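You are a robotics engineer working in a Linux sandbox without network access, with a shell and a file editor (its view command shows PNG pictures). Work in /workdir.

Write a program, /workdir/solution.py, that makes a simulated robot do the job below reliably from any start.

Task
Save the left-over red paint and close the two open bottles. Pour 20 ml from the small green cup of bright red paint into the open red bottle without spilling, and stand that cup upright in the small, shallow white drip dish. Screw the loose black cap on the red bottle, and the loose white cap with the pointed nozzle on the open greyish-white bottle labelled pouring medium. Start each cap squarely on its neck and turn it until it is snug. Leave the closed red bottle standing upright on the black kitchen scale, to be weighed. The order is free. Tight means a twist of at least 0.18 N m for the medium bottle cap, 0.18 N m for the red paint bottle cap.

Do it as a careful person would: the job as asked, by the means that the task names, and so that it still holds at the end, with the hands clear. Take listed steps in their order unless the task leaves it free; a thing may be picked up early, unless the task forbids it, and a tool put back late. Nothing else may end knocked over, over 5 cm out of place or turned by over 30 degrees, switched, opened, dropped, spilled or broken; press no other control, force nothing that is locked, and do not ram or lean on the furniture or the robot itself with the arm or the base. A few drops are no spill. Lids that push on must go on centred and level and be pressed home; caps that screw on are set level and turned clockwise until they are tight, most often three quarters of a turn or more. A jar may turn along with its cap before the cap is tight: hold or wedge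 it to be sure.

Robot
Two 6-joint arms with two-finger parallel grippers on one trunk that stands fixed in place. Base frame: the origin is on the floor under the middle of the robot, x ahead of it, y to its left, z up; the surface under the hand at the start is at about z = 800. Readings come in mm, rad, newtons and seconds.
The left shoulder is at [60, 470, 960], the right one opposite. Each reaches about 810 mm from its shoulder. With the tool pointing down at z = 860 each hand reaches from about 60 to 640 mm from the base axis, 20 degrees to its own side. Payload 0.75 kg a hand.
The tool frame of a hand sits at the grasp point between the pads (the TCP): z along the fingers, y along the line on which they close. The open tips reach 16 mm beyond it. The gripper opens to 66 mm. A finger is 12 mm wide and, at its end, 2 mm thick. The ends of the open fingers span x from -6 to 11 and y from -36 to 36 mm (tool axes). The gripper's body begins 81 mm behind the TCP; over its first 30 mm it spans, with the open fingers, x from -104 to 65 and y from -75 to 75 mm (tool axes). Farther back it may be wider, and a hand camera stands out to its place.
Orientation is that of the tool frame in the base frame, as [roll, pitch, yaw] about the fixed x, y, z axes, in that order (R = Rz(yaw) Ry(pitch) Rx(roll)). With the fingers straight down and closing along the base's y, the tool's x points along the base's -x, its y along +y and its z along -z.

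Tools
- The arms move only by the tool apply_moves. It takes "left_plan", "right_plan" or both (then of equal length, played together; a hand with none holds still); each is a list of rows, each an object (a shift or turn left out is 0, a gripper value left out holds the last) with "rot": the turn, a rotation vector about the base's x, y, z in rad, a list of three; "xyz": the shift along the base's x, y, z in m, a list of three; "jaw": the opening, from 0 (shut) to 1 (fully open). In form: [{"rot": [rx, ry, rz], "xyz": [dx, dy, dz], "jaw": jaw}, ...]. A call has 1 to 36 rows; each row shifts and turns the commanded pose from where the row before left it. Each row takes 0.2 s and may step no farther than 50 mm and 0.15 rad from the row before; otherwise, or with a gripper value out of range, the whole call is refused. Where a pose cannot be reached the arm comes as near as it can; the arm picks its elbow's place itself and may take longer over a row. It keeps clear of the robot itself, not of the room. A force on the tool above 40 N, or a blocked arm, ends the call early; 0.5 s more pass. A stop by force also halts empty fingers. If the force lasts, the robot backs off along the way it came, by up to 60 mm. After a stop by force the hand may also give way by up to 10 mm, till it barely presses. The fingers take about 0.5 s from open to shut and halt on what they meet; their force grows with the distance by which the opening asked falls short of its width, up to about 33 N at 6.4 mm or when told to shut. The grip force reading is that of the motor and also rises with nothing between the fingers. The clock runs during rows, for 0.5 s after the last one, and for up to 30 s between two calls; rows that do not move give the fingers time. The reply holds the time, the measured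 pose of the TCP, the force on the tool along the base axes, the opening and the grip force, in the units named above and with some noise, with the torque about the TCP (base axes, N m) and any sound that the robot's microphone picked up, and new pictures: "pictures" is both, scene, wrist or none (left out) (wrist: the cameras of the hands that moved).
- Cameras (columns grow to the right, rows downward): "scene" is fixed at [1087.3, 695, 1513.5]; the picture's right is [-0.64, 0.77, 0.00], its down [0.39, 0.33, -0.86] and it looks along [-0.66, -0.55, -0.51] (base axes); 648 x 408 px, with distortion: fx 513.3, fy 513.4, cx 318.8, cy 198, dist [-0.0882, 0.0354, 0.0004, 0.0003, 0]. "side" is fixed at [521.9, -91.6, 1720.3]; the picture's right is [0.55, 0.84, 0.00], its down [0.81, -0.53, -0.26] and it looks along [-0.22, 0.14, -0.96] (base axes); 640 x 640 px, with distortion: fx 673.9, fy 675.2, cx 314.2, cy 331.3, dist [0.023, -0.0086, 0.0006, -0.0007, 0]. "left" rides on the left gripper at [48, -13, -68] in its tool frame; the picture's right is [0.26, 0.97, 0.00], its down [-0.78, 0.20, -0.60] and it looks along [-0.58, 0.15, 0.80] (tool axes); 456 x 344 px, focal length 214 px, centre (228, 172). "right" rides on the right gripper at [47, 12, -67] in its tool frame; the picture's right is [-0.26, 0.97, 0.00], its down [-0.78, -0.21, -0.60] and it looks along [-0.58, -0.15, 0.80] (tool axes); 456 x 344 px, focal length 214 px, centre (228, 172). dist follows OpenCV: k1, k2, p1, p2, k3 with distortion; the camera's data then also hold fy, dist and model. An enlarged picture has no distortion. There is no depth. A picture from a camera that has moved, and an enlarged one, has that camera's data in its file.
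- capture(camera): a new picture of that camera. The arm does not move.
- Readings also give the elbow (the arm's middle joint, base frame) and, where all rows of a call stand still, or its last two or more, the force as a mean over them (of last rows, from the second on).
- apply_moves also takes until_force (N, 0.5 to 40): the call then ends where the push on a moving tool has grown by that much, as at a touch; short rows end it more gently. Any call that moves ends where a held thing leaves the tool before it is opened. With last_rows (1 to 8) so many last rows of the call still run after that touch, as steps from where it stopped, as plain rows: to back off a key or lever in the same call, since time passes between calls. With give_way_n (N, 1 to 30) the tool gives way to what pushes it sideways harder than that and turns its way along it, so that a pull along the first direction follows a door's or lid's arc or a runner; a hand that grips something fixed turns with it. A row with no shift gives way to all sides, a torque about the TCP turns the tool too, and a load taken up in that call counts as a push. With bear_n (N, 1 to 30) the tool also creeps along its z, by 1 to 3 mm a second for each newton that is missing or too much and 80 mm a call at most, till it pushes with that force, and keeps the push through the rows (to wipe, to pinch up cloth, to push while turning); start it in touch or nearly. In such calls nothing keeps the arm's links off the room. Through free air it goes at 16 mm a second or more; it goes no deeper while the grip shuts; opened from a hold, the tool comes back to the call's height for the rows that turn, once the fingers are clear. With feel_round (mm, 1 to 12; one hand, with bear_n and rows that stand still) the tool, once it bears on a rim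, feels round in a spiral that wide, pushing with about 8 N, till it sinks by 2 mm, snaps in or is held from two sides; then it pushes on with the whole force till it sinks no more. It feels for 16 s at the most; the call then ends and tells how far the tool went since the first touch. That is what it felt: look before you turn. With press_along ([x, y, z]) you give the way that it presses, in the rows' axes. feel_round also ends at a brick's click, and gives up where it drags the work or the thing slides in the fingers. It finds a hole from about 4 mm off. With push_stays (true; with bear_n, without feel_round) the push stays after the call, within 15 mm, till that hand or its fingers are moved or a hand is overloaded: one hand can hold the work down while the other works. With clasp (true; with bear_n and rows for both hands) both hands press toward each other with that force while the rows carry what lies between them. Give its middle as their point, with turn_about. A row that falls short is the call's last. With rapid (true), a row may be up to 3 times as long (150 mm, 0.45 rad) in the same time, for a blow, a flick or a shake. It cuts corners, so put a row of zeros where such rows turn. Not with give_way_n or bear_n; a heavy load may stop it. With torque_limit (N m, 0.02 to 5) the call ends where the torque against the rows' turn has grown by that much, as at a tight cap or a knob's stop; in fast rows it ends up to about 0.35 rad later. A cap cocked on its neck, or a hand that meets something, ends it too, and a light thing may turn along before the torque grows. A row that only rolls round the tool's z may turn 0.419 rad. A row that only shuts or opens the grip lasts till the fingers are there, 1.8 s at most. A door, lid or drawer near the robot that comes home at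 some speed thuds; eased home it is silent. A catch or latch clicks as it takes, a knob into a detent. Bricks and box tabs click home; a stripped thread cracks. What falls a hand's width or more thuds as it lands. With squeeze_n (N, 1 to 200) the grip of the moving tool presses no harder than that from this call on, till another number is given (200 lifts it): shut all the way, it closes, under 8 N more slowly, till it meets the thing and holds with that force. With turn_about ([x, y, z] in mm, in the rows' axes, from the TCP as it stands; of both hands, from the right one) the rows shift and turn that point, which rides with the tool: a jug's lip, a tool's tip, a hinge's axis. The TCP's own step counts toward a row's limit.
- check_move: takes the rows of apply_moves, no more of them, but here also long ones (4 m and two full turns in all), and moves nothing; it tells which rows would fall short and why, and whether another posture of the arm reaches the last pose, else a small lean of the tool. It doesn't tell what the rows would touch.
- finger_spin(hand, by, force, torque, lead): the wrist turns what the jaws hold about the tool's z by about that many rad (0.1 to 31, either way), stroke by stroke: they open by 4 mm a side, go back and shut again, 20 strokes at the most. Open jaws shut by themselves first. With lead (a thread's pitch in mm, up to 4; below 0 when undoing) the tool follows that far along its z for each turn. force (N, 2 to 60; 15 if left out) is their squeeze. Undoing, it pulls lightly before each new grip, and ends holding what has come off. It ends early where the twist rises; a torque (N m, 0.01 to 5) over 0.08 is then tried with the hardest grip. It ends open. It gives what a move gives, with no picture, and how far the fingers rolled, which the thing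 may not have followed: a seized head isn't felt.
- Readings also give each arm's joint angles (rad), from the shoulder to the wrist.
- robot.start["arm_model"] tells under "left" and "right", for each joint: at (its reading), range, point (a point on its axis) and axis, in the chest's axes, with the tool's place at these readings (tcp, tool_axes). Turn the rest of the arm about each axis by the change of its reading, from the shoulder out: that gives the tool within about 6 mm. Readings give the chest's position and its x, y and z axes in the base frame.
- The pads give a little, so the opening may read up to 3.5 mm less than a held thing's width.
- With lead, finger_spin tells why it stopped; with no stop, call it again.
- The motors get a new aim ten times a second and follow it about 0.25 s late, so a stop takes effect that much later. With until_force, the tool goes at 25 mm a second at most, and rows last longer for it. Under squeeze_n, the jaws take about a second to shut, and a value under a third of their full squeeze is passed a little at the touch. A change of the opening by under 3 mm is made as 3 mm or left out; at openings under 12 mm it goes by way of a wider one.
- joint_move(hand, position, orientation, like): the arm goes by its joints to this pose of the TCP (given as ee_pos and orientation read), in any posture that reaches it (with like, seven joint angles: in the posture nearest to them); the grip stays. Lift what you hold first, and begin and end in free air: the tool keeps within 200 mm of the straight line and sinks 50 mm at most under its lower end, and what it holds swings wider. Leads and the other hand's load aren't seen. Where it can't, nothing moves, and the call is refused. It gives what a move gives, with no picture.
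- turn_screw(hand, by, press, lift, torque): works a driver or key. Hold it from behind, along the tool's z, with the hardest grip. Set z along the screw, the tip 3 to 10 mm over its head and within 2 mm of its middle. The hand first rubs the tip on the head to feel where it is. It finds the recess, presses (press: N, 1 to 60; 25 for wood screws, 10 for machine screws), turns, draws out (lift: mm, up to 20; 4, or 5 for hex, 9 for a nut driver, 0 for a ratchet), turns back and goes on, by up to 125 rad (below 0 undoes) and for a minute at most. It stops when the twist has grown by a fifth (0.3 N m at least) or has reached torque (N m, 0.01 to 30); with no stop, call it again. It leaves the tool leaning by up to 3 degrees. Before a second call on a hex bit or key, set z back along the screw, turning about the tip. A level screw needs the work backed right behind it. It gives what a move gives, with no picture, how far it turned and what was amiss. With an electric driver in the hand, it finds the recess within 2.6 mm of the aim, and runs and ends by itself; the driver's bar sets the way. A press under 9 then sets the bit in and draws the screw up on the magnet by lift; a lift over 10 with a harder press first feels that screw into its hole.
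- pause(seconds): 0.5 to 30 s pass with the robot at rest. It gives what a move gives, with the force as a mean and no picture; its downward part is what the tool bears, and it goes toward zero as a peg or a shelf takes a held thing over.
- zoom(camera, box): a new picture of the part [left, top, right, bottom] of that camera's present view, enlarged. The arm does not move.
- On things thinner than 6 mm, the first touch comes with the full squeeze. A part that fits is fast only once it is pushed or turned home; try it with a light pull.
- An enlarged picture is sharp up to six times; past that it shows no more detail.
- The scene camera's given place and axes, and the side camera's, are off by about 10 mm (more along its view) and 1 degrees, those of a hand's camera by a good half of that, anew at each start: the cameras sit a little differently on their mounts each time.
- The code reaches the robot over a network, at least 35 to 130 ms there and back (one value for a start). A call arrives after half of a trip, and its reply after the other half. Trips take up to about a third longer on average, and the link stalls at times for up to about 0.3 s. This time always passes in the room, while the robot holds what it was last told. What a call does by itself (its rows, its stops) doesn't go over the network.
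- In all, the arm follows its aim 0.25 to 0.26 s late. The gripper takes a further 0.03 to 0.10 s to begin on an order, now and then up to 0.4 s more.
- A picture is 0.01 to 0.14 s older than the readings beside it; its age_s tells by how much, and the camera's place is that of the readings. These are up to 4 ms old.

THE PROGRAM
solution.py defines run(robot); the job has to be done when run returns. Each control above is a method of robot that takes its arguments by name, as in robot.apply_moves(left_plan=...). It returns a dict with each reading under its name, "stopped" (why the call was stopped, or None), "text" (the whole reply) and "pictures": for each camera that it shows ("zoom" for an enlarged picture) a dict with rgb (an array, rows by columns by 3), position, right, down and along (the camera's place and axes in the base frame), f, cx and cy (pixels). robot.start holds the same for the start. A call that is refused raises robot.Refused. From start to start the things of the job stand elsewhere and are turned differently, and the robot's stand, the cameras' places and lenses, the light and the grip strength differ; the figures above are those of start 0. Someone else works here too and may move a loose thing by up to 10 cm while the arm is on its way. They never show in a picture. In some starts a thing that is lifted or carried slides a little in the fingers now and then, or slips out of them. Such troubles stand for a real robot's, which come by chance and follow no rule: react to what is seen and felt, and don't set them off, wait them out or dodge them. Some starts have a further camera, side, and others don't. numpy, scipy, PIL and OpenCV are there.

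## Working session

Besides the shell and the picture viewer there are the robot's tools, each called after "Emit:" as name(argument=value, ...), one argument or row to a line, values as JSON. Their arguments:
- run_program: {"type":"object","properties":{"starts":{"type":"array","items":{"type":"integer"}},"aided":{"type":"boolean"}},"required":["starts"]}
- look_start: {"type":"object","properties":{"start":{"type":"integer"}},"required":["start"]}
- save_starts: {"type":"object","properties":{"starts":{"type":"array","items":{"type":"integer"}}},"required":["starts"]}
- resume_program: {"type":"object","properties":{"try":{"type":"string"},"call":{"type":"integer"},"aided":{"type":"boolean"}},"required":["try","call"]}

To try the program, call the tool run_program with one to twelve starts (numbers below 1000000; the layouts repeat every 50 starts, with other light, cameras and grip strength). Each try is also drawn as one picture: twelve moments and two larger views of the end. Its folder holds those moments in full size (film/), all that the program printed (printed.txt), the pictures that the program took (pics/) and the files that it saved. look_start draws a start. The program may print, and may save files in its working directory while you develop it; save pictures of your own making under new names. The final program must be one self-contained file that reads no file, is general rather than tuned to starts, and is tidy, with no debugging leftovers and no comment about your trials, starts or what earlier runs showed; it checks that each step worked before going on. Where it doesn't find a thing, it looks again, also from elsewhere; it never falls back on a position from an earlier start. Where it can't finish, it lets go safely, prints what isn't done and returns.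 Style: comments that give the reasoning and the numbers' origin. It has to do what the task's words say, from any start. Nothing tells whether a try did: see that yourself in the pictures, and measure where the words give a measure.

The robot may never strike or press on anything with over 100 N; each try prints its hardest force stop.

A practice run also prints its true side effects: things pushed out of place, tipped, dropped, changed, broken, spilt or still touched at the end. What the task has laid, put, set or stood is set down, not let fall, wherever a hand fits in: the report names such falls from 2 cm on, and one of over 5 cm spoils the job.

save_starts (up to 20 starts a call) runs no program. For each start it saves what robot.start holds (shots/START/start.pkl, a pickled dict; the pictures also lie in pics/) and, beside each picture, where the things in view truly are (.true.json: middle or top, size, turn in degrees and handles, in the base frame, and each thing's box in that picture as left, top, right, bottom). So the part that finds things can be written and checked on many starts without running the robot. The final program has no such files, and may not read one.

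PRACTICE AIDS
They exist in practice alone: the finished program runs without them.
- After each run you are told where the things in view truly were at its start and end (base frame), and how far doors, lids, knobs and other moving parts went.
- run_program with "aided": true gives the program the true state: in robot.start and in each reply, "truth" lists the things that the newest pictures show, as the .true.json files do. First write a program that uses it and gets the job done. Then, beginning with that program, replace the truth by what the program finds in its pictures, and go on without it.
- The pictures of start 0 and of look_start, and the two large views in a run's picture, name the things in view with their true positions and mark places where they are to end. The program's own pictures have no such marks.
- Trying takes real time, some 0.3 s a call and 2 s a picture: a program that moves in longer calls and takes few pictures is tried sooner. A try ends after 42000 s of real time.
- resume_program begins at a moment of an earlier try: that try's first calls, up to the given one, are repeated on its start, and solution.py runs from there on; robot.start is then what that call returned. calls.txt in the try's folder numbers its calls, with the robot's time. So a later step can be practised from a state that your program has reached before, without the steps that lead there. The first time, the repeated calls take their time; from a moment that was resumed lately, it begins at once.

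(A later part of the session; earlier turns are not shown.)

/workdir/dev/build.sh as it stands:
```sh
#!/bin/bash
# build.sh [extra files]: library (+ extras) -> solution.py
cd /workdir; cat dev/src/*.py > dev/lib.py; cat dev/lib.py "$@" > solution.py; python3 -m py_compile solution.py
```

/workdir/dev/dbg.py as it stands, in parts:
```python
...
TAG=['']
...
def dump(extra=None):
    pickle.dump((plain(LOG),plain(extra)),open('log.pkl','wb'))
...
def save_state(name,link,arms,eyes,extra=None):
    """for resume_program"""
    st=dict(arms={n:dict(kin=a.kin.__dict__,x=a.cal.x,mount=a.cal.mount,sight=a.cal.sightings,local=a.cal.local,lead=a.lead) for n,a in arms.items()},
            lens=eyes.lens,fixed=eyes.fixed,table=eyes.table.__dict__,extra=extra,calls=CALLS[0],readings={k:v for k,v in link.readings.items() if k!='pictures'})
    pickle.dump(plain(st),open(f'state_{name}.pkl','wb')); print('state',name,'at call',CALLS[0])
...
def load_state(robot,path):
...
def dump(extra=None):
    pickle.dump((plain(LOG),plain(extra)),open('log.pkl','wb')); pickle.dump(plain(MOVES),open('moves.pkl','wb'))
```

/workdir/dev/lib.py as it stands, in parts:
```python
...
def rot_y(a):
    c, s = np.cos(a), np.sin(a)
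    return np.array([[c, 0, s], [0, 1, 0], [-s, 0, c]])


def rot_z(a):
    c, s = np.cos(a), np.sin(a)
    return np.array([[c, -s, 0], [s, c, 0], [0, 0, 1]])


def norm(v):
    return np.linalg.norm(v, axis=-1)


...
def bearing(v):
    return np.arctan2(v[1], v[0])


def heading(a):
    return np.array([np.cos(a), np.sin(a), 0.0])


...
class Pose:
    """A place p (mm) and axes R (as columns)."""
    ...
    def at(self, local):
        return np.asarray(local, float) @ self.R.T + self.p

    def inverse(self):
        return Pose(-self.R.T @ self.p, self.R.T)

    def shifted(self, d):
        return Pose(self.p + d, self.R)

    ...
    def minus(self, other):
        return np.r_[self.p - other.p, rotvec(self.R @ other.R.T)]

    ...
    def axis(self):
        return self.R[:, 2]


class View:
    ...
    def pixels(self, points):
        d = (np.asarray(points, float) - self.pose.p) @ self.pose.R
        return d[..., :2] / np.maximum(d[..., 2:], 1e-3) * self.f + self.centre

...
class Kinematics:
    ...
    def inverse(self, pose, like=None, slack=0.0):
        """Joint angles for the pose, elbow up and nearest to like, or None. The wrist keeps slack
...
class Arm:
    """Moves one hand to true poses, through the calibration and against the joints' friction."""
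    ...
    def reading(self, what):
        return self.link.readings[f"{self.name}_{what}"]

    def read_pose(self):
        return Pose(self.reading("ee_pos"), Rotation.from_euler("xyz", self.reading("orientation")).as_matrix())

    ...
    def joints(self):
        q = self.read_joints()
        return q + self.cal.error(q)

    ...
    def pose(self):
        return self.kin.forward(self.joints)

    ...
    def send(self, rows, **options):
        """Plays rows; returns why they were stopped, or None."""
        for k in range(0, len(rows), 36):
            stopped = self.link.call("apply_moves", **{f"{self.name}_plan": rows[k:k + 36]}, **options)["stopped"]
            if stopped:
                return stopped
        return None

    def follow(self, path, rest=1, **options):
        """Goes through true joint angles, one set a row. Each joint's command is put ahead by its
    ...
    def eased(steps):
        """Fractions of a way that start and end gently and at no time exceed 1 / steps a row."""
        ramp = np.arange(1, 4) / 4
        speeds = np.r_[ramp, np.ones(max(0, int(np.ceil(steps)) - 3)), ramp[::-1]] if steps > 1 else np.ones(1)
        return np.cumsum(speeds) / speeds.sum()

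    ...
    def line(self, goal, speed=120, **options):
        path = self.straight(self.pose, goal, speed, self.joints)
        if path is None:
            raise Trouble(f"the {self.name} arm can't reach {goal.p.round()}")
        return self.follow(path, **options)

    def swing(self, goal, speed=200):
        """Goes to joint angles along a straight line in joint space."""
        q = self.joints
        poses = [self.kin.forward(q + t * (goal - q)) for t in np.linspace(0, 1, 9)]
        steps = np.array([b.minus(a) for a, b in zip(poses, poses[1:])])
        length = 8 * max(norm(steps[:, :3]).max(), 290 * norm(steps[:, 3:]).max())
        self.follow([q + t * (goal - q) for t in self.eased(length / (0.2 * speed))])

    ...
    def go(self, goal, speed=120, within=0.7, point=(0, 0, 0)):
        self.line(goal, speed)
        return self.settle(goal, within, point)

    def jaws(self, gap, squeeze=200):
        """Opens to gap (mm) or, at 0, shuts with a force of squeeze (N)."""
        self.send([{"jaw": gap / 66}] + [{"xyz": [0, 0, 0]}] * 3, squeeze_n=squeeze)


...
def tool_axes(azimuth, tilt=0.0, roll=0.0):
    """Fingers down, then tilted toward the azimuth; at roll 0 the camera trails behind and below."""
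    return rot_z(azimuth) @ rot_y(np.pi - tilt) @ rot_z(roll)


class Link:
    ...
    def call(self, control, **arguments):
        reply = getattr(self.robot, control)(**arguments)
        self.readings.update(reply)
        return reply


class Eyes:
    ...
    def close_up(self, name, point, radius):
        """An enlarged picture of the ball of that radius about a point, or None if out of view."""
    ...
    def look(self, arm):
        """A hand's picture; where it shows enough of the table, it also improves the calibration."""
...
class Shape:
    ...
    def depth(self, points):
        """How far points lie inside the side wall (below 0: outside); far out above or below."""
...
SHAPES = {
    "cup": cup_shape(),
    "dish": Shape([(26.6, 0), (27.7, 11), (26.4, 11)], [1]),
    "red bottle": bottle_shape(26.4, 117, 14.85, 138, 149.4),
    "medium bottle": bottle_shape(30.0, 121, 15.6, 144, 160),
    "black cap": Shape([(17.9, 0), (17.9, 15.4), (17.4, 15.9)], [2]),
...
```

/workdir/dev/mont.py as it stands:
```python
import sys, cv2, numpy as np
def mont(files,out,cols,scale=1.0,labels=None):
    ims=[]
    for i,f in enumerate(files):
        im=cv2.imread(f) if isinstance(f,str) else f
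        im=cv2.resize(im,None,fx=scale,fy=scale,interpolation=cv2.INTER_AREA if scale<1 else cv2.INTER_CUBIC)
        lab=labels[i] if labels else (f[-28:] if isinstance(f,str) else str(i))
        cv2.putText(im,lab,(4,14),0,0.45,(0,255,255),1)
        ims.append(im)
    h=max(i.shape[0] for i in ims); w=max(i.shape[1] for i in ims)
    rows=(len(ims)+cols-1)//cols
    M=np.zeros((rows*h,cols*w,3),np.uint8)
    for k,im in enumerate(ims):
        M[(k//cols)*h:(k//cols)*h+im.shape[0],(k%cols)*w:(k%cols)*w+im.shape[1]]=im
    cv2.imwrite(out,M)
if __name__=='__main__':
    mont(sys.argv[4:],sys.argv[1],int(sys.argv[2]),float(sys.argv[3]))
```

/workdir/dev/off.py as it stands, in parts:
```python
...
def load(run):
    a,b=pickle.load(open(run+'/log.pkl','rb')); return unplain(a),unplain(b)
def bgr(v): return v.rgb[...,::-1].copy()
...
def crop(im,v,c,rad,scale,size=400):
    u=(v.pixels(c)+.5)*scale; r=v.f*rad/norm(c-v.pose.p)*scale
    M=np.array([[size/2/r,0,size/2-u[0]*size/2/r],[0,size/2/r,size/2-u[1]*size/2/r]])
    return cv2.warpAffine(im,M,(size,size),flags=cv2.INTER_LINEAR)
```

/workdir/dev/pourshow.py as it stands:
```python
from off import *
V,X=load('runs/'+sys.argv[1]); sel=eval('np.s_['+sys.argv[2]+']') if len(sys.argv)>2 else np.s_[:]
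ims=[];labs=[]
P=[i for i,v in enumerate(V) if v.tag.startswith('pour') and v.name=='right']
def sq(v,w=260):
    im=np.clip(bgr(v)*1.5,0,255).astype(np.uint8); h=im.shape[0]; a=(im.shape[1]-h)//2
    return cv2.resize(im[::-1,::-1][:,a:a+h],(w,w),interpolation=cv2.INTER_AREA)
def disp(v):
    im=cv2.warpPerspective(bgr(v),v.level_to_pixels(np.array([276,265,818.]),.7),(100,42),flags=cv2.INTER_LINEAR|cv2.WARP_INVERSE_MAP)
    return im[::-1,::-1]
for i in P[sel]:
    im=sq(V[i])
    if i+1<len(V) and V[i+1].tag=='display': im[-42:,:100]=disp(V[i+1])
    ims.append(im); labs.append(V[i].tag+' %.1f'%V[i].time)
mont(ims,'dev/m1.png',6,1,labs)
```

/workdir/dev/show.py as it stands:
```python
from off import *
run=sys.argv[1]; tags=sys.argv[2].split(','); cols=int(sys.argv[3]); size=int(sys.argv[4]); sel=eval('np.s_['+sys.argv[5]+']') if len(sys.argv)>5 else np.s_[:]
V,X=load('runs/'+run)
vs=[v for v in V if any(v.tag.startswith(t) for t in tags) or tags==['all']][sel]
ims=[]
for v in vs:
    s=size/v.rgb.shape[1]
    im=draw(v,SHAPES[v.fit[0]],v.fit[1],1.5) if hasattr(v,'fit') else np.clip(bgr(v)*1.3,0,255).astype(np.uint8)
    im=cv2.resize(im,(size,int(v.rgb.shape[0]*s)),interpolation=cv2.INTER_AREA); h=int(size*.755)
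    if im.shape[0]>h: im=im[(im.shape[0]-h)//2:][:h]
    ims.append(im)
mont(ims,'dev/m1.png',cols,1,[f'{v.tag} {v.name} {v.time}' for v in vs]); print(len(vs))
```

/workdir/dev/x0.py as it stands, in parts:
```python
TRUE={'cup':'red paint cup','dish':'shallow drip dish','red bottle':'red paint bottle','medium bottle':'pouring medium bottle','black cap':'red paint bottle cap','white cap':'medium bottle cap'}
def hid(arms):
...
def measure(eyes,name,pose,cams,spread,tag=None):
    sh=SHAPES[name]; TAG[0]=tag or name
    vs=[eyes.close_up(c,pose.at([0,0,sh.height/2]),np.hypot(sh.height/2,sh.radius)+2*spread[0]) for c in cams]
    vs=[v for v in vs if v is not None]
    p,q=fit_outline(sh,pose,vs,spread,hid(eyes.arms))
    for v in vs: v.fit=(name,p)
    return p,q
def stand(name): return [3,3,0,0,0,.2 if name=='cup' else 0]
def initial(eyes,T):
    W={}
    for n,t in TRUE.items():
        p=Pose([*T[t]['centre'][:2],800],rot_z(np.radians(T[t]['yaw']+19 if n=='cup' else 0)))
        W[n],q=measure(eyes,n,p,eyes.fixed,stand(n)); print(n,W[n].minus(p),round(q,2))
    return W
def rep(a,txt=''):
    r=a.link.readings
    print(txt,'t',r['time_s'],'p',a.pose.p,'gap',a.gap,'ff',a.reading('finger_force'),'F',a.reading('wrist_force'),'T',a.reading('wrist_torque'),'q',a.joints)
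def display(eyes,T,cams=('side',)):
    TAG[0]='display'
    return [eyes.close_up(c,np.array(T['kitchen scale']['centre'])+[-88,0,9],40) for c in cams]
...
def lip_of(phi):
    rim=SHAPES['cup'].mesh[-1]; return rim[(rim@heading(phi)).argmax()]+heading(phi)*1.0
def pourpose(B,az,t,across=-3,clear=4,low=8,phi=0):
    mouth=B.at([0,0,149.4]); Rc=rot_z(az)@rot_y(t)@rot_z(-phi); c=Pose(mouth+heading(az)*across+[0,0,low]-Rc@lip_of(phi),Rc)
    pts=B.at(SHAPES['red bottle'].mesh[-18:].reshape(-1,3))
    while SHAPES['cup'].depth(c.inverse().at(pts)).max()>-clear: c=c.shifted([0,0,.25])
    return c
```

View /workdir/dev/m1.png

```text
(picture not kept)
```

```bash
cd /workdir; cat > dev/e5.py <<'E'
PHI=np.radians(180)
def run(robot):
    link,arms,eyes,(T,W,cmd,held,az)=load_state(robot,'/workdir/runs/015_start3/state_pour.pkl'); CMD.update(cmd); L,R=arms['left'],arms['right']
    try:
        B=W['red bottle']; mouth=B.at([0,0,149.4]); LIP=lip_of(PHI); inv=held.inverse()
        def level(tag):
            c=pourpose(B,az,0,0,8,phi=PHI); L.go(c*inv,40,1); link.call('pause',seconds=4)
            p,q=measure(eyes,'cup',L.pose*held,['left','scene','side'],[1,1,1,.02,.02,.02],tag); print(tag,p.minus(L.pose*held),q,p.axis); display(eyes,T,['right'])
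        level('level0')
        for t in (15,30,40,44,47,50,53,56,59,62,65,68):
            c=pourpose(B,az,np.radians(t),7,3,phi=PHI); L.line(c*inv,40,rest=0)
            now=L.pose*held; print(t,'tilt %.1f'%np.degrees(np.arccos(now.axis[2])),'lip',now.at(LIP)-mouth,link.readings['time_s'])
            if t<45: continue
            for k in range(3):
                TAG[0]='pour%d'%t; eyes.close_up('right',mouth-heading(az)*10,36); display(eyes,T,['right']); link.call('pause',seconds=.5+k*k*.4)
        for t in (45,20): L.line(pourpose(B,az,np.radians(t),7,5,phi=PHI)*inv,60)
        level('level1')
    finally: dump()
E
dev/build.sh dev/dbg.py dev/x0.py dev/e5.py
```

```text
(no output)
```

Emit:
resume_program(
  try="runs/015_start3",
  call=112,
)

```text
start 3: the program ran to its end; ended at 294 s after 103 calls; force stops 0; side effects: cup red tipped; spilled 31 ml or g; cup red is still touched; something was spilt; picture: runs/016_start3/film.png
truly, at the start (base frame, mm): red paint cup middle [317.0, 128.0, 827.0], turned 21.0 degrees; red paint bottle middle [376.0, -22.0, 874.0], turned 168.0 degrees; shallow drip dish middle [458.0, 130.0, 806.0], turned -11.0 degrees; pouring medium bottle middle [497.0, -123.0, 880.0], turned 178.0 degrees; kitchen scale pan top [398.0, 300.0, 818.0], turned -90.0 degrees; red paint bottle cap middle [360.0, -90.0, 808.0], turned -90.0 degrees; medium bottle cap middle [370.0, -200.0, 823.0], turned -90.0 degrees; kitchen scale tare button middle [294.0, 245.0, 819.0], slid to -0.0 (shut 0.0, open 2.0); kitchen scale middle [380.0, 300.0, 809.0], turned -90.0 degrees
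truly, at the end (base frame, mm): red paint cup middle [366.0, 296.0, 999.0], turned 132.0 degrees; red paint bottle middle [401.0, 300.0, 892.0], turned -161.0 degrees; shallow drip dish middle [458.0, 130.0, 806.0], turned -11.0 degrees; pouring medium bottle middle [497.0, -123.0, 880.0], turned 178.0 degrees; kitchen scale pan top [398.0, 300.0, 818.0], turned -90.0 degrees; kitchen scale middle [380.0, 300.0, 809.0], turned -90.0 degrees; kitchen scale tare button middle [294.0, 245.0, 819.0], slid to -0.0 (shut 0.0, open 2.0); red paint bottle cap middle [360.0, -90.0, 808.0], turned -90.0 degrees; salmon paint cup middle [647.0, 350.0, 827.0], turned -90.0 degrees; airbrush middle [610.0, -91.0, 806.0], turned 82.0 degrees; medium bottle cap middle [370.0, -200.0, 823.0], turned -90.0 degrees; airbrush trigger middle [643.0, -84.0, 807.0], slid to -0.0 (shut 0.0, open 4.0); navy paint cup middle [682.0, 263.0, 827.0], turned -90.0 degrees; empty pouring cup middle [620.0, 520.0, 842.0], turned -90.0 degrees; rose paint cup middle [761.0, 276.0, 827.0], turned -90.0 degrees; magenta paint cup middle [774.0, 344.0, 827.0], turned -90.0 degrees
truly, parts that move: kitchen scale tare button slides from 0 (shut) to 2 (open) mm: -0 at the start, -0 to -0 on the way, -0 at the end; airbrush trigger slides from 0 (shut) to 4 (open) mm: -0 at the start, -0 to -0 on the way, -0 at the end
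level0 [-0.46 -1.38 -0.1  -0.03  0.    0.01] 0.5087661673422261 [0.   0.03 1.  ]
15 tilt 15.0 lip [ 8.53  0.82 53.53] 204.8
30 tilt 29.8 lip [ 7.82  0.84 34.68] 207.8
40 tilt 39.8 lip [ 7.59  1.19 25.56] 210.2
44 tilt 44.2 lip [ 6.71  0.97 20.65] 212.0
47 tilt 47.2 lip [ 7.3   0.18 18.73] 213.8
50 tilt 49.9 lip [ 6.8   0.93 17.31] 221.3
53 tilt 53.0 lip [ 6.94  0.89 15.97] 228.8
56 tilt 55.9 lip [ 6.37  0.61 14.65] 236.4
59 tilt 59.1 lip [ 5.81  0.5  12.99] 244.4
62 tilt 61.9 lip [ 5.94  0.89 11.6 ] 251.9
65 tilt 65.0 lip [ 6.99  0.87 10.  ] 260.1
68 tilt 67.9 lip [6.66 0.89 9.04] 267.6
level1 [ 0.81  0.51 -1.63  0.03  0.02  0.  ] 0.2091198519048286 [ 0.01 -0.03  1.  ]
```

```bash
cd /workdir; python3 dev/pourshow.py 016_start3; cp dev/m1.png dev/m2.png; python3 dev/show.py 016_start3 level 3 450
```

```text
6
```

View /workdir/dev/m2.png

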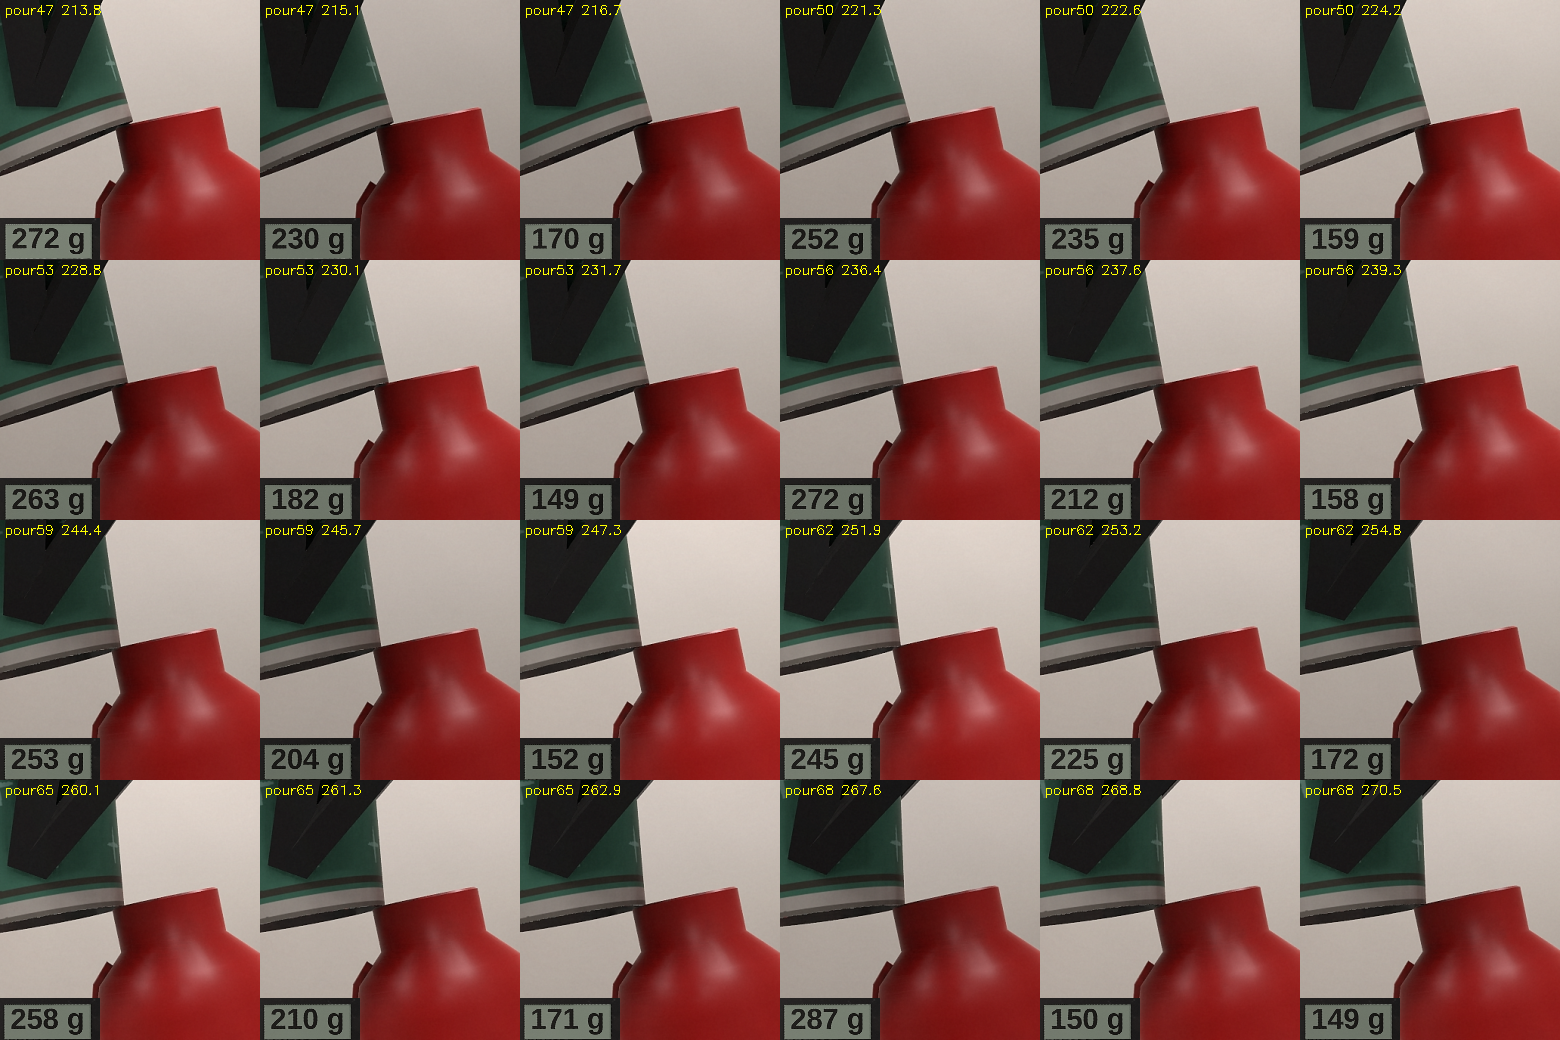

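View /workdir/dev/m1.png

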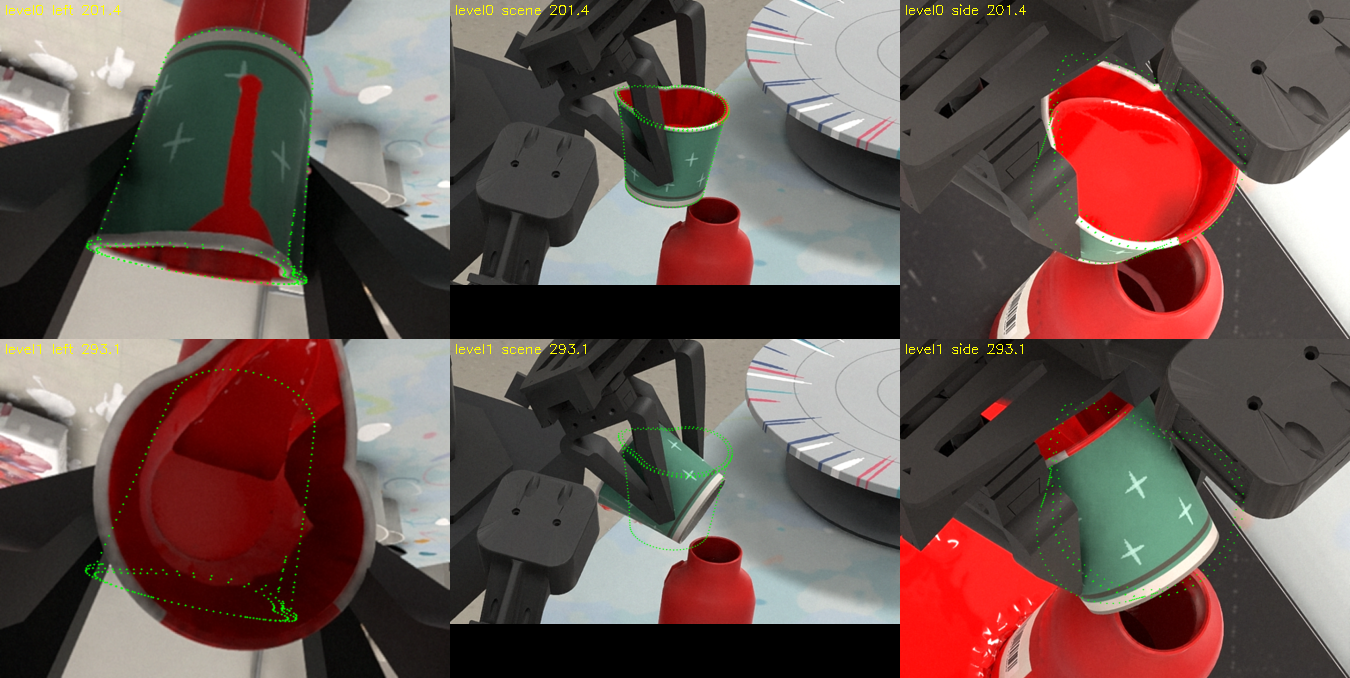

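```bash
cd /workdir; cat >> dev/x0.py <<'E'
def pourpose(B,az,t,across=7,clear=3,low=7,phi=np.pi,high=28):
    mouth=B.at([0,0,149.4]); Rc=rot_z(az)@rot_y(t)@rot_z(-phi); c=Pose(mouth+heading(az)*across+[0,0,low]-Rc@lip_of(phi),Rc)
    pts=B.at(SHAPES['red bottle'].mesh[-18:].reshape(-1,3)); h=low
    while SHAPES['cup'].depth(c.inverse().at(pts)).max()>-clear/np.cos(min(t,1.1))-4*max(0,1-t/.5):
        c=c.shifted([0,0,.25] if h<high else -.25*heading(az)); h+=.25
    return c
def tilt_to(L,B,az,held,t0,t1,rate=8,**k):
    ts=np.radians(t0+(t1-t0)*Arm.eased(abs(t1-t0)/(rate*.2))); path=[L.joints]
    for t in ts: path.append(L.kin.inverse(pourpose(B,az,t,**k)*held.inverse(),path[-1]))
    L.follow(path[1:],rest=0)
E
cat > dev/e5.py <<'E'
PHI=np.radians(180)
def run(robot):
    link,arms,eyes,(T,W,cmd,held,az)=load_state(robot,'/workdir/runs/015_start3/state_pour.pkl'); CMD.update(cmd); L,R=arms['left'],arms['right']
    try:
        B=W['red bottle']; mouth=B.at([0,0,149.4]); LIP=lip_of(PHI); inv=held.inverse()
        def level(tag):
            c=pourpose(B,az,0).shifted([-15,0,0]); L.go(c*inv,40,1); link.call('pause',seconds=4)
            p,q=measure(eyes,'cup',L.pose*held,['left','scene','side'],[1,1,1,.02,.02,.02],tag); print(tag,p.minus(L.pose*held),q,p.axis); display(eyes,T,['right'])
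        L.line(L.pose.shifted([-20,0,0]),30); level('level0'); L.go(pourpose(B,az,0)*inv,40,1); t0=0
        for t in (40,44,47,50,53,56,59,62,65,68):
            tilt_to(L,B,az,held,t0,t); t0=t
            now=L.pose*held; print(t,'tilt %.1f'%np.degrees(np.arccos(now.axis[2])),'lip',now.at(LIP)-mouth,now.p-pourpose(B,az,np.radians(t)).p)
            if t<45: continue
            for k in range(3):
                TAG[0]='pour%d'%t; eyes.close_up('right',mouth-heading(az)*10,36); display(eyes,T,['right']); link.call('pause',seconds=.5+k*k*.4)
        tilt_to(L,B,az,held,t0,0,15)
        level('level1')
    finally: dump()
E
dev/build.sh dev/dbg.py dev/x0.py dev/e5.py
```

```text
(no output)
```

Emit:
resume_program(
  try="runs/015_start3",
  call=112,
)

```text
start 3: the program ran to its end; ended at 302 s after 109 calls; force stops 0; side effects: cup red is still touched; picture: runs/017_start3/film.png
truly, at the start (base frame, mm): red paint cup middle [317.0, 128.0, 827.0], turned 21.0 degrees; red paint bottle middle [376.0, -22.0, 874.0], turned 168.0 degrees; shallow drip dish middle [458.0, 130.0, 806.0], turned -11.0 degrees; pouring medium bottle middle [497.0, -123.0, 880.0], turned 178.0 degrees; kitchen scale pan top [398.0, 300.0, 818.0], turned -90.0 degrees; red paint bottle cap middle [360.0, -90.0, 808.0], turned -90.0 degrees; medium bottle cap middle [370.0, -200.0, 823.0], turned -90.0 degrees; kitchen scale tare button middle [294.0, 245.0, 819.0], slid to -0.0 (shut 0.0, open 2.0); kitchen scale middle [380.0, 300.0, 809.0], turned -90.0 degrees
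truly, at the end (base frame, mm): red paint cup middle [328.0, 291.0, 969.0], turned 168.0 degrees; red paint bottle middle [400.0, 299.0, 892.0], turned -161.0 degrees; shallow drip dish middle [458.0, 130.0, 806.0], turned -11.0 degrees; pouring medium bottle middle [497.0, -123.0, 880.0], turned 178.0 degrees; kitchen scale pan top [398.0, 300.0, 818.0], turned -90.0 degrees; kitchen scale tare button middle [294.0, 245.0, 819.0], slid to -0.0 (shut 0.0, open 2.0); kitchen scale middle [380.0, 300.0, 809.0], turned -90.0 degrees; red paint bottle cap middle [360.0, -90.0, 808.0], turned -90.0 degrees; airbrush middle [610.0, -91.0, 806.0], turned 82.0 degrees; medium bottle cap middle [370.0, -200.0, 823.0], turned -90.0 degrees; airbrush trigger middle [643.0, -84.0, 807.0], slid to -0.0 (shut 0.0, open 4.0); navy paint cup middle [682.0, 263.0, 827.0], turned -90.0 degrees; salmon paint cup middle [647.0, 350.0, 827.0], turned -90.0 degrees; empty pouring cup middle [620.0, 520.0, 842.0], turned -90.0 degrees; rose paint cup middle [761.0, 276.0, 827.0], turned -90.0 degrees
truly, parts that move: kitchen scale tare button slides from 0 (shut) to 2 (open) mm: -0 at the start, -0 to -0 on the way, -0 at the end; airbrush trigger slides from 0 (shut) to 4 (open) mm: -0 at the start, -0 to -0 on the way, -0 at the end
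level0 [-1.59 -0.99 -0.36 -0.03  0.01  0.01] 0.5227808232585788 [0.01 0.03 1.  ]
40 tilt 40.0 lip [ 9.07  2.69 24.51] [ 2.12  1.9  -1.74]
44 tilt 44.3 lip [ 8.18  1.74 20.87] [ 1.12  0.92 -2.29]
47 tilt 47.2 lip [ 8.24  1.01 19.06] [ 1.2   0.45 -2.46]
50 tilt 50.7 lip [ 7.04  0.66 16.16] [-0.09  0.09 -3.15]
53 tilt 53.4 lip [ 6.07  1.01 14.49] [-0.95  0.2  -3.89]
56 tilt 56.0 lip [ 6.69  1.02 16.22] [-0.29  0.43 -1.26]
59 tilt 59.1 lip [ 6.21  0.78 15.34] [-0.76  0.14 -0.79]
62 tilt 61.9 lip [ 6.56  0.98 15.22] [-0.41  0.38 -0.39]
65 tilt 65.1 lip [ 7.67  0.84 13.26] [ 0.72  0.02 -0.87]
68 tilt 68.1 lip [ 6.43  0.73 12.6 ] [-0.54  0.17 -0.32]
level1 [-0.09 -0.81 -0.99 -0.02 -0.02  0.01] 0.5623790758618417 [-0.02  0.02  1.  ]
```

```bash
cd /workdir; python3 dev/pourshow.py 017_start3
```

```text
(no output)
```

View /workdir/dev/m1.png

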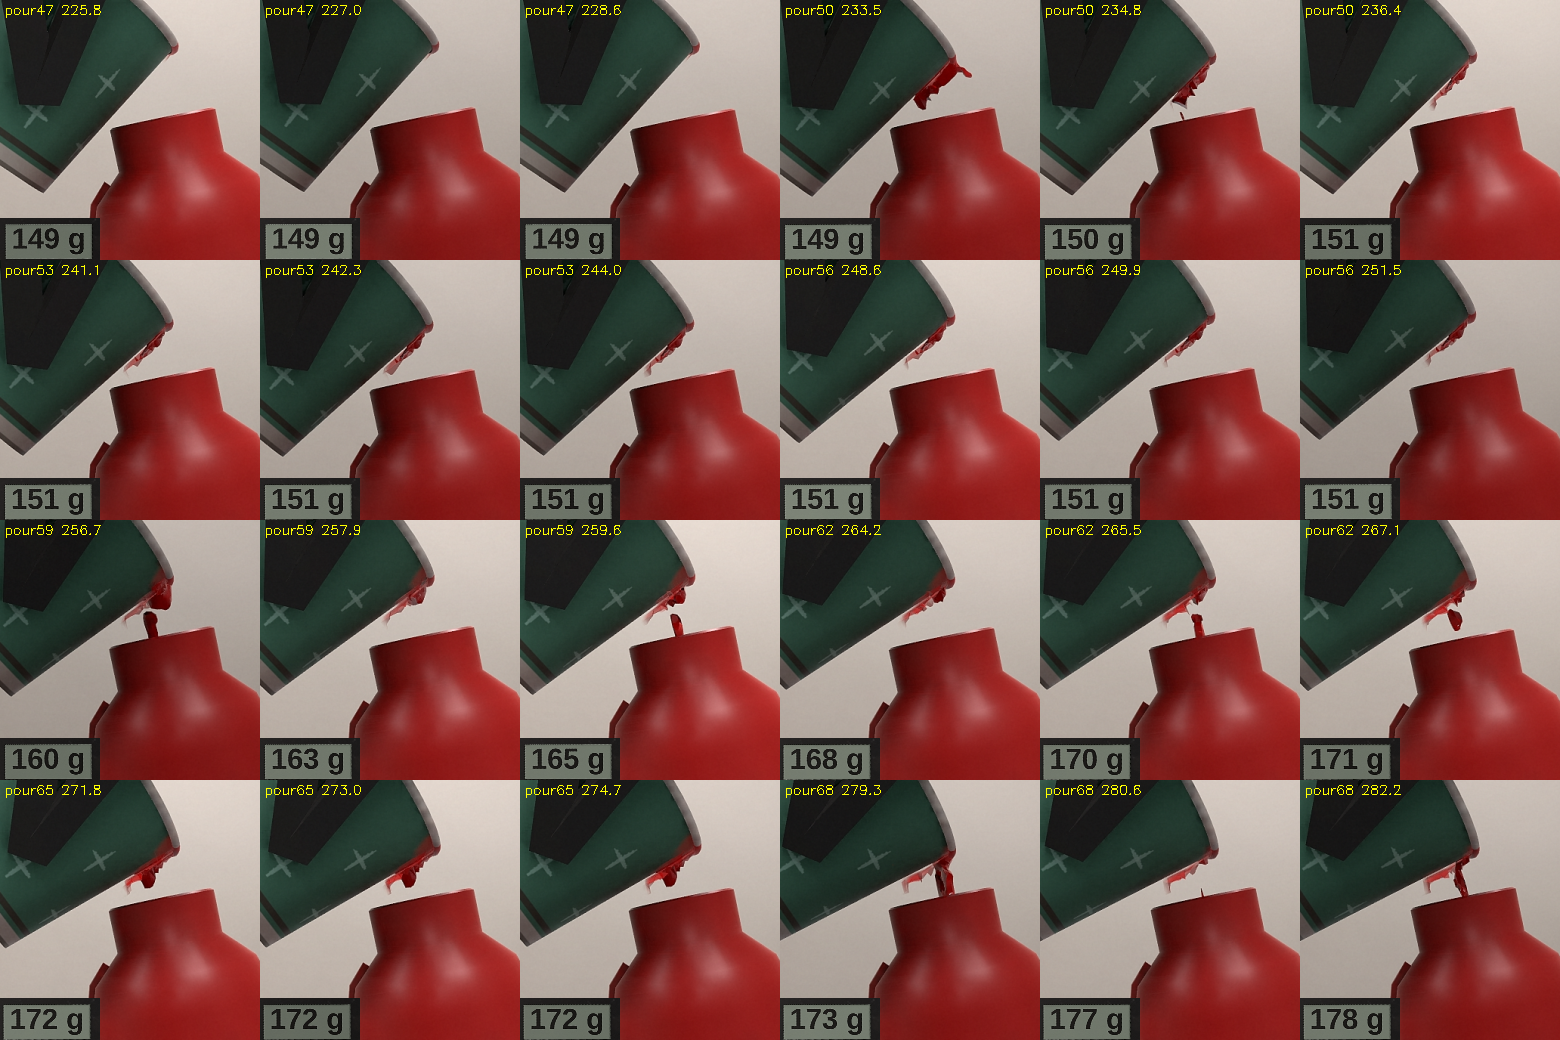

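```bash
cd /workdir; cat > dev/t.py <<'E'
from off import *
V,X=load('runs/017_start3'); V0,_=load('runs/010_start3')
sh=SHAPES['cup']; ims=[]
def ring(h,inset=.4):
    k=np.interp(h,sh.heights,np.arange(len(sh.heights))); a=int(k); r=sh.radii[a]+(k-a)*(sh.radii[a+1]-sh.radii[a])-inset
    return np.stack([r*np.cos(sh.ANGLES),r*np.sin(sh.ANGLES),h+0*r],-1)
def show(v,p,hs):
    im=cv2.resize(np.clip(bgr(v)*1.2,0,255).astype(np.uint8),None,fx=3,fy=3,interpolation=cv2.INTER_CUBIC)
    for h in hs:
        for u in (v.pixels(p.at(ring(h)))+.5)*3-.5: cv2.circle(im,(int(u[0]),int(u[1])),2,(255,255,0) if h%10 else (0,255,255),-1)
    return crop(im,v,p.at([0,0,40]),36,3,520)
for tag in('level0','level1'):
    for v in V:
        if v.tag==tag and v.name!='left': ims.append(show(v,v.fit[1],(15,20,25,30,35)))
    ims.append(cv2.resize(bgr(V[[i for i,v in enumerate(V) if v.tag==tag][-1]+1]),(520,392)))
mont(ims,'dev/m1.png',3,1)
area=lambda h:.5*(norm(ring(h)[:,:2])**2).sum()*2*np.pi/72
print([(h,round(sum(area(z+.5) for z in range(h))/1000,1)) for h in range(10,54,5)])
# tilt -> volume
G=np.stack(np.meshgrid(np.arange(-36,36,.7),np.arange(-30,30,.7),np.arange(1.35,53,.7)),-1).reshape(-1,3); G=G[sh.depth(G)>.4]
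for t in range(20,84,4):
    up=np.array([np.sin(np.radians(t)),0,np.cos(np.radians(t))]); print(t,round((G@up<(sh.mesh[-1]@up).min()).sum()*.7**3/1000,1),end='; ')
E
python3 dev/t.py
```

```text
[(10, np.float64(15.4)), (15, np.float64(23.6)), (20, np.float64(32.0)), (25, np.float64(40.8)), (30, np.float64(49.9)), (35, np.float64(59.3)), (40, np.float64(69.1)), (45, np.float64(79.2)), (50, np.float64(89.6))]
20 75.6; 24 71.4; 28 67.0; 32 62.5; 36 57.5; 40 52.2; 44 46.4; 48 39.9; 52 33.3; 56 27.0; 60 21.3; 64 16.1; 68 11.5; 72 7.6; 76 4.2; 80 1.6; 
```

View /workdir/dev/m1.png

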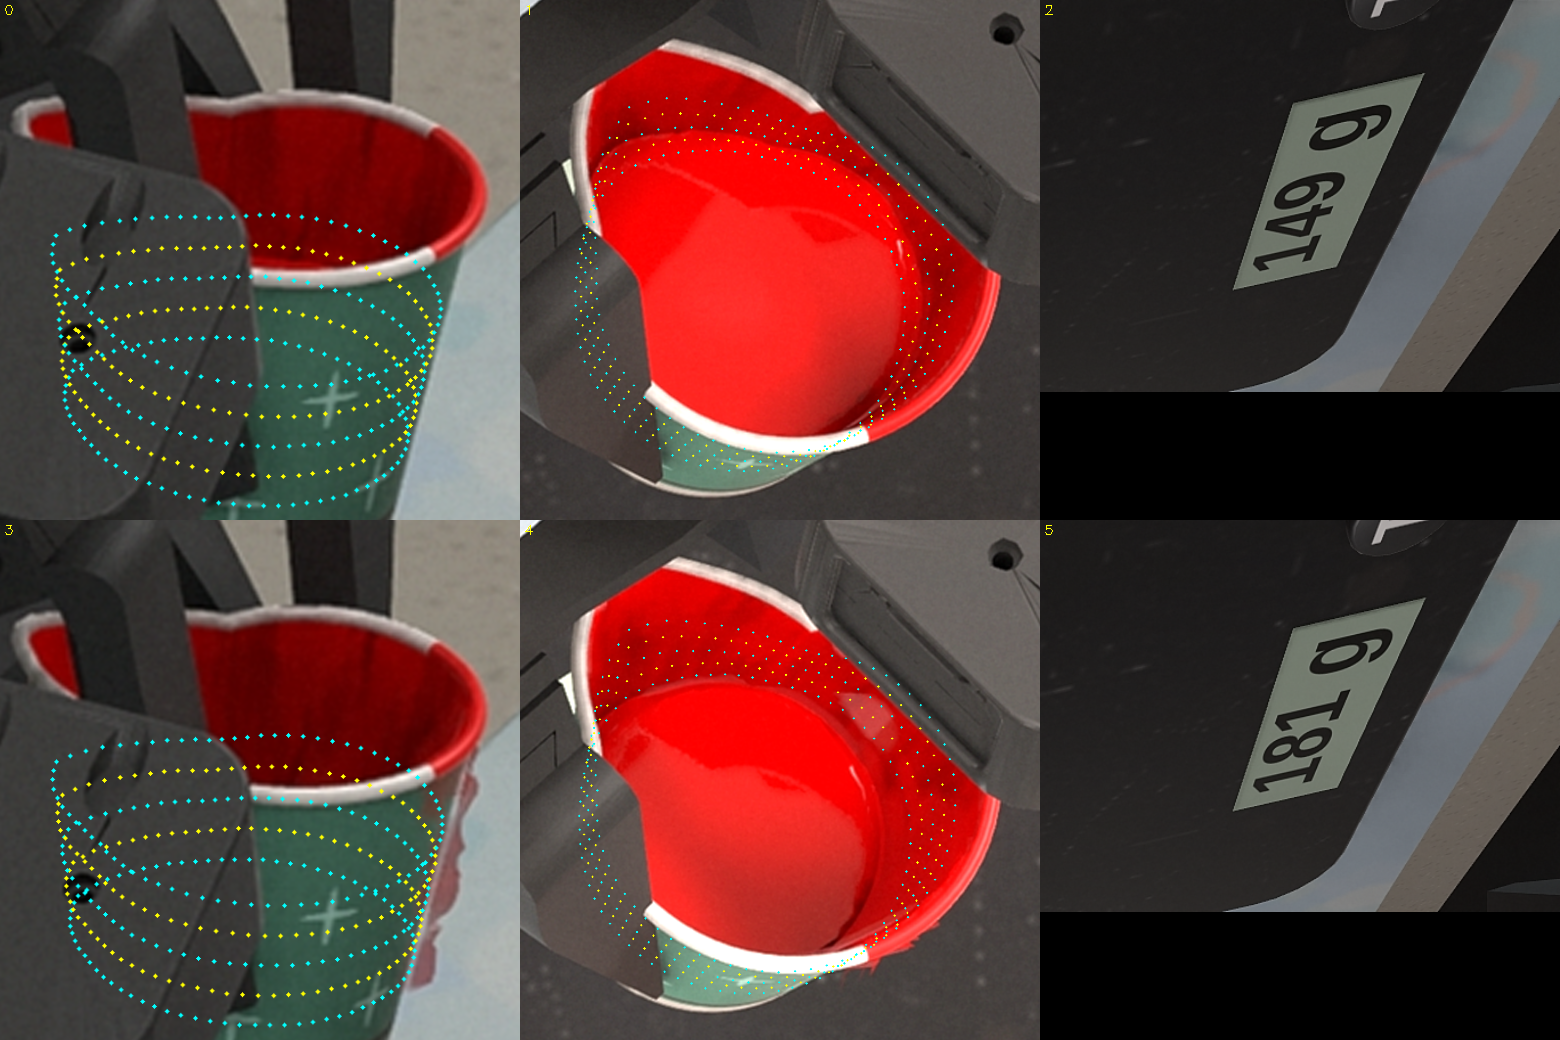

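```bash
cd /workdir; cat >> dev/x0.py <<'E'
def neck(a,p,tilt,h=140.5):
    Rm=tool_axes(bearing(p-a.kin.shoulder),tilt); return Pose(p+[0,0,h]-Rm@[8.5,0,16]+heading(bearing(p-a.kin.shoulder))*-3,Rm)
def relook(eyes,a,name,pose,cams=()):
    TAG[0]='look'; eyes.look(a); p,q=measure(eyes,name,pose,[a.name,*cams],stand(name)); print('relook',name,p.minus(pose),round(q,2)); return p
E
cat > dev/e6.py <<'E'
def run(robot):
    link,arms,eyes,T=load_state(robot,'/workdir/runs/010_start3/state_survey.pkl'); L,R=arms['left'],arms['right']
    try:
        W=initial(eyes,T); n='red bottle'
        g=neck(L,W[n].p,.45); L.swing(L.kin.inverse(g.shifted([0,0,70]))); L.go(g.shifted([0,0,30]),within=2)
        p=relook(eyes,L,n,W[n]); g=neck(L,p.p,.45); L.go(g,60); L.jaws(0,15); L.go(g.shifted([0,0,12]),40,2)
        spot=np.array([295,-35,800.]); g=neck(L,spot,.45); L.line(g.shifted([0,0,12]),60); L.go(g.shifted([0,0,5]),30,1); L.line(g.shifted([0,0,-1]),20); L.jaws(66); L.line(g.shifted([0,0,50]))
        def side(p):
            Rm=tool_axes(bearing(p-L.kin.shoulder),1.48); return Pose(p+[0,0,82]-Rm@[3,0,6],Rm)
        g=side(spot); pre=g.shifted(-g.axis*60); print(L.kin.inverse(pre)); L.line(L.pose.shifted(-heading(bearing(spot-L.kin.shoulder))*50)); L.swing(L.kin.inverse(pre.shifted([0,0,100]))); L.go(pre.shifted([0,0,4]),60,2); rep(L,'pre')
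        p=relook(eyes,L,n,Pose(spot),eyes.fixed); g=side(p.p); print(L.go(g,40)); rep(L,'at'); L.jaws(0,25); rep(L,'shut')
        B,q=measure(eyes,n,p,['scene','side'],[1,1,0,.01,.01,0]); print('held',B.minus(p),q)
        c='black cap'
        def top(p,roll=0): return Pose(p+[0,0,20.5],tool_axes(bearing(p-R.kin.shoulder),0,roll))
        g=top(W[c].p); R.swing(R.kin.inverse(g.shifted([0,0,200]))); R.go(g.shifted([0,0,45]),within=2); p=relook(eyes,R,c,W[c]); g=top(p.p); print(R.go(g,40,.5)); rep(R,'at'); R.jaws(0,15); rep(R,'shut')
        held=R.pose.inverse()*p; R.line(g.shifted([0,0,200])); g=top(B.at([0,0,149.4]),-2.85); R.swing(R.kin.inverse(g.shifted([0,0,40]))); R.go(g.shifted([0,0,12]),40,1)
        TAG[0]='look'; v=eyes.look(R); print(v.support,R.cal.local)
        p,q=measure(eyes,c,R.pose*held,['right','scene'],[1,1,1,.02,.02,0]); print('in hand',p.minus(R.pose*held),q,R.pose.inverse().at(p.p),p.axis,R.pose.axis); held=R.pose.inverse()*p
        B2,q=measure(eyes,n,B,['right'],stand(n)); print('bottle',B2.minus(B),q)
        goal=Pose(B2.at([0,0,151.5]),R.pose.R@held.R); g=R.pose.shifted(goal.p-(R.pose*held).p); print(R.go(g,15,.4)); rep(R,'over')
        for cam in ('right','scene','left'): TAG[0]='seat'; eyes.close_up(cam,B.at([0,0,150]),35)
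        save_state('over',link,arms,eyes,(T,W,CMD,held,B2))
        for k in range(8):
            g=g.shifted([0,0,-2]); R.line(g,10); print('down',g.p[2],((R.pose*held).p-B2.p),R.reading('wrist_force'))
            if R.pose.p[2]-g.p[2]>2.5: break
        for cam in ('right','scene','left'): TAG[0]='seat'; eyes.close_up(cam,B.at([0,0,150]),35)
        save_state('seated',link,arms,eyes,(T,W,CMD,held,B2))
        for k in range(14):
            s=R.send([{'rot':list(R.read_pose().axis*.2),'xyz':[0,0,-.0001]}]*2); print('turn',R.joints[5].round(2),((R.pose*held).p-B2.p),R.reading('wrist_force'),R.reading('wrist_torque'),s,[l for l in link.readings['text'].split('\n') if 'ound' in l or 'heard' in l])
            if k%4==3: TAG[0]='seat'; eyes.close_up('scene',B.at([0,0,150]),35)
            if abs(R.reading('wrist_torque')[2])>.35: break
        print(link.readings['text'])
        save_state('turned',link,arms,eyes,(T,W,CMD,held,B2))
    finally: dump()
E
dev/build.sh dev/dbg.py dev/x0.py dev/e6.py
```

```text
(no output)
```

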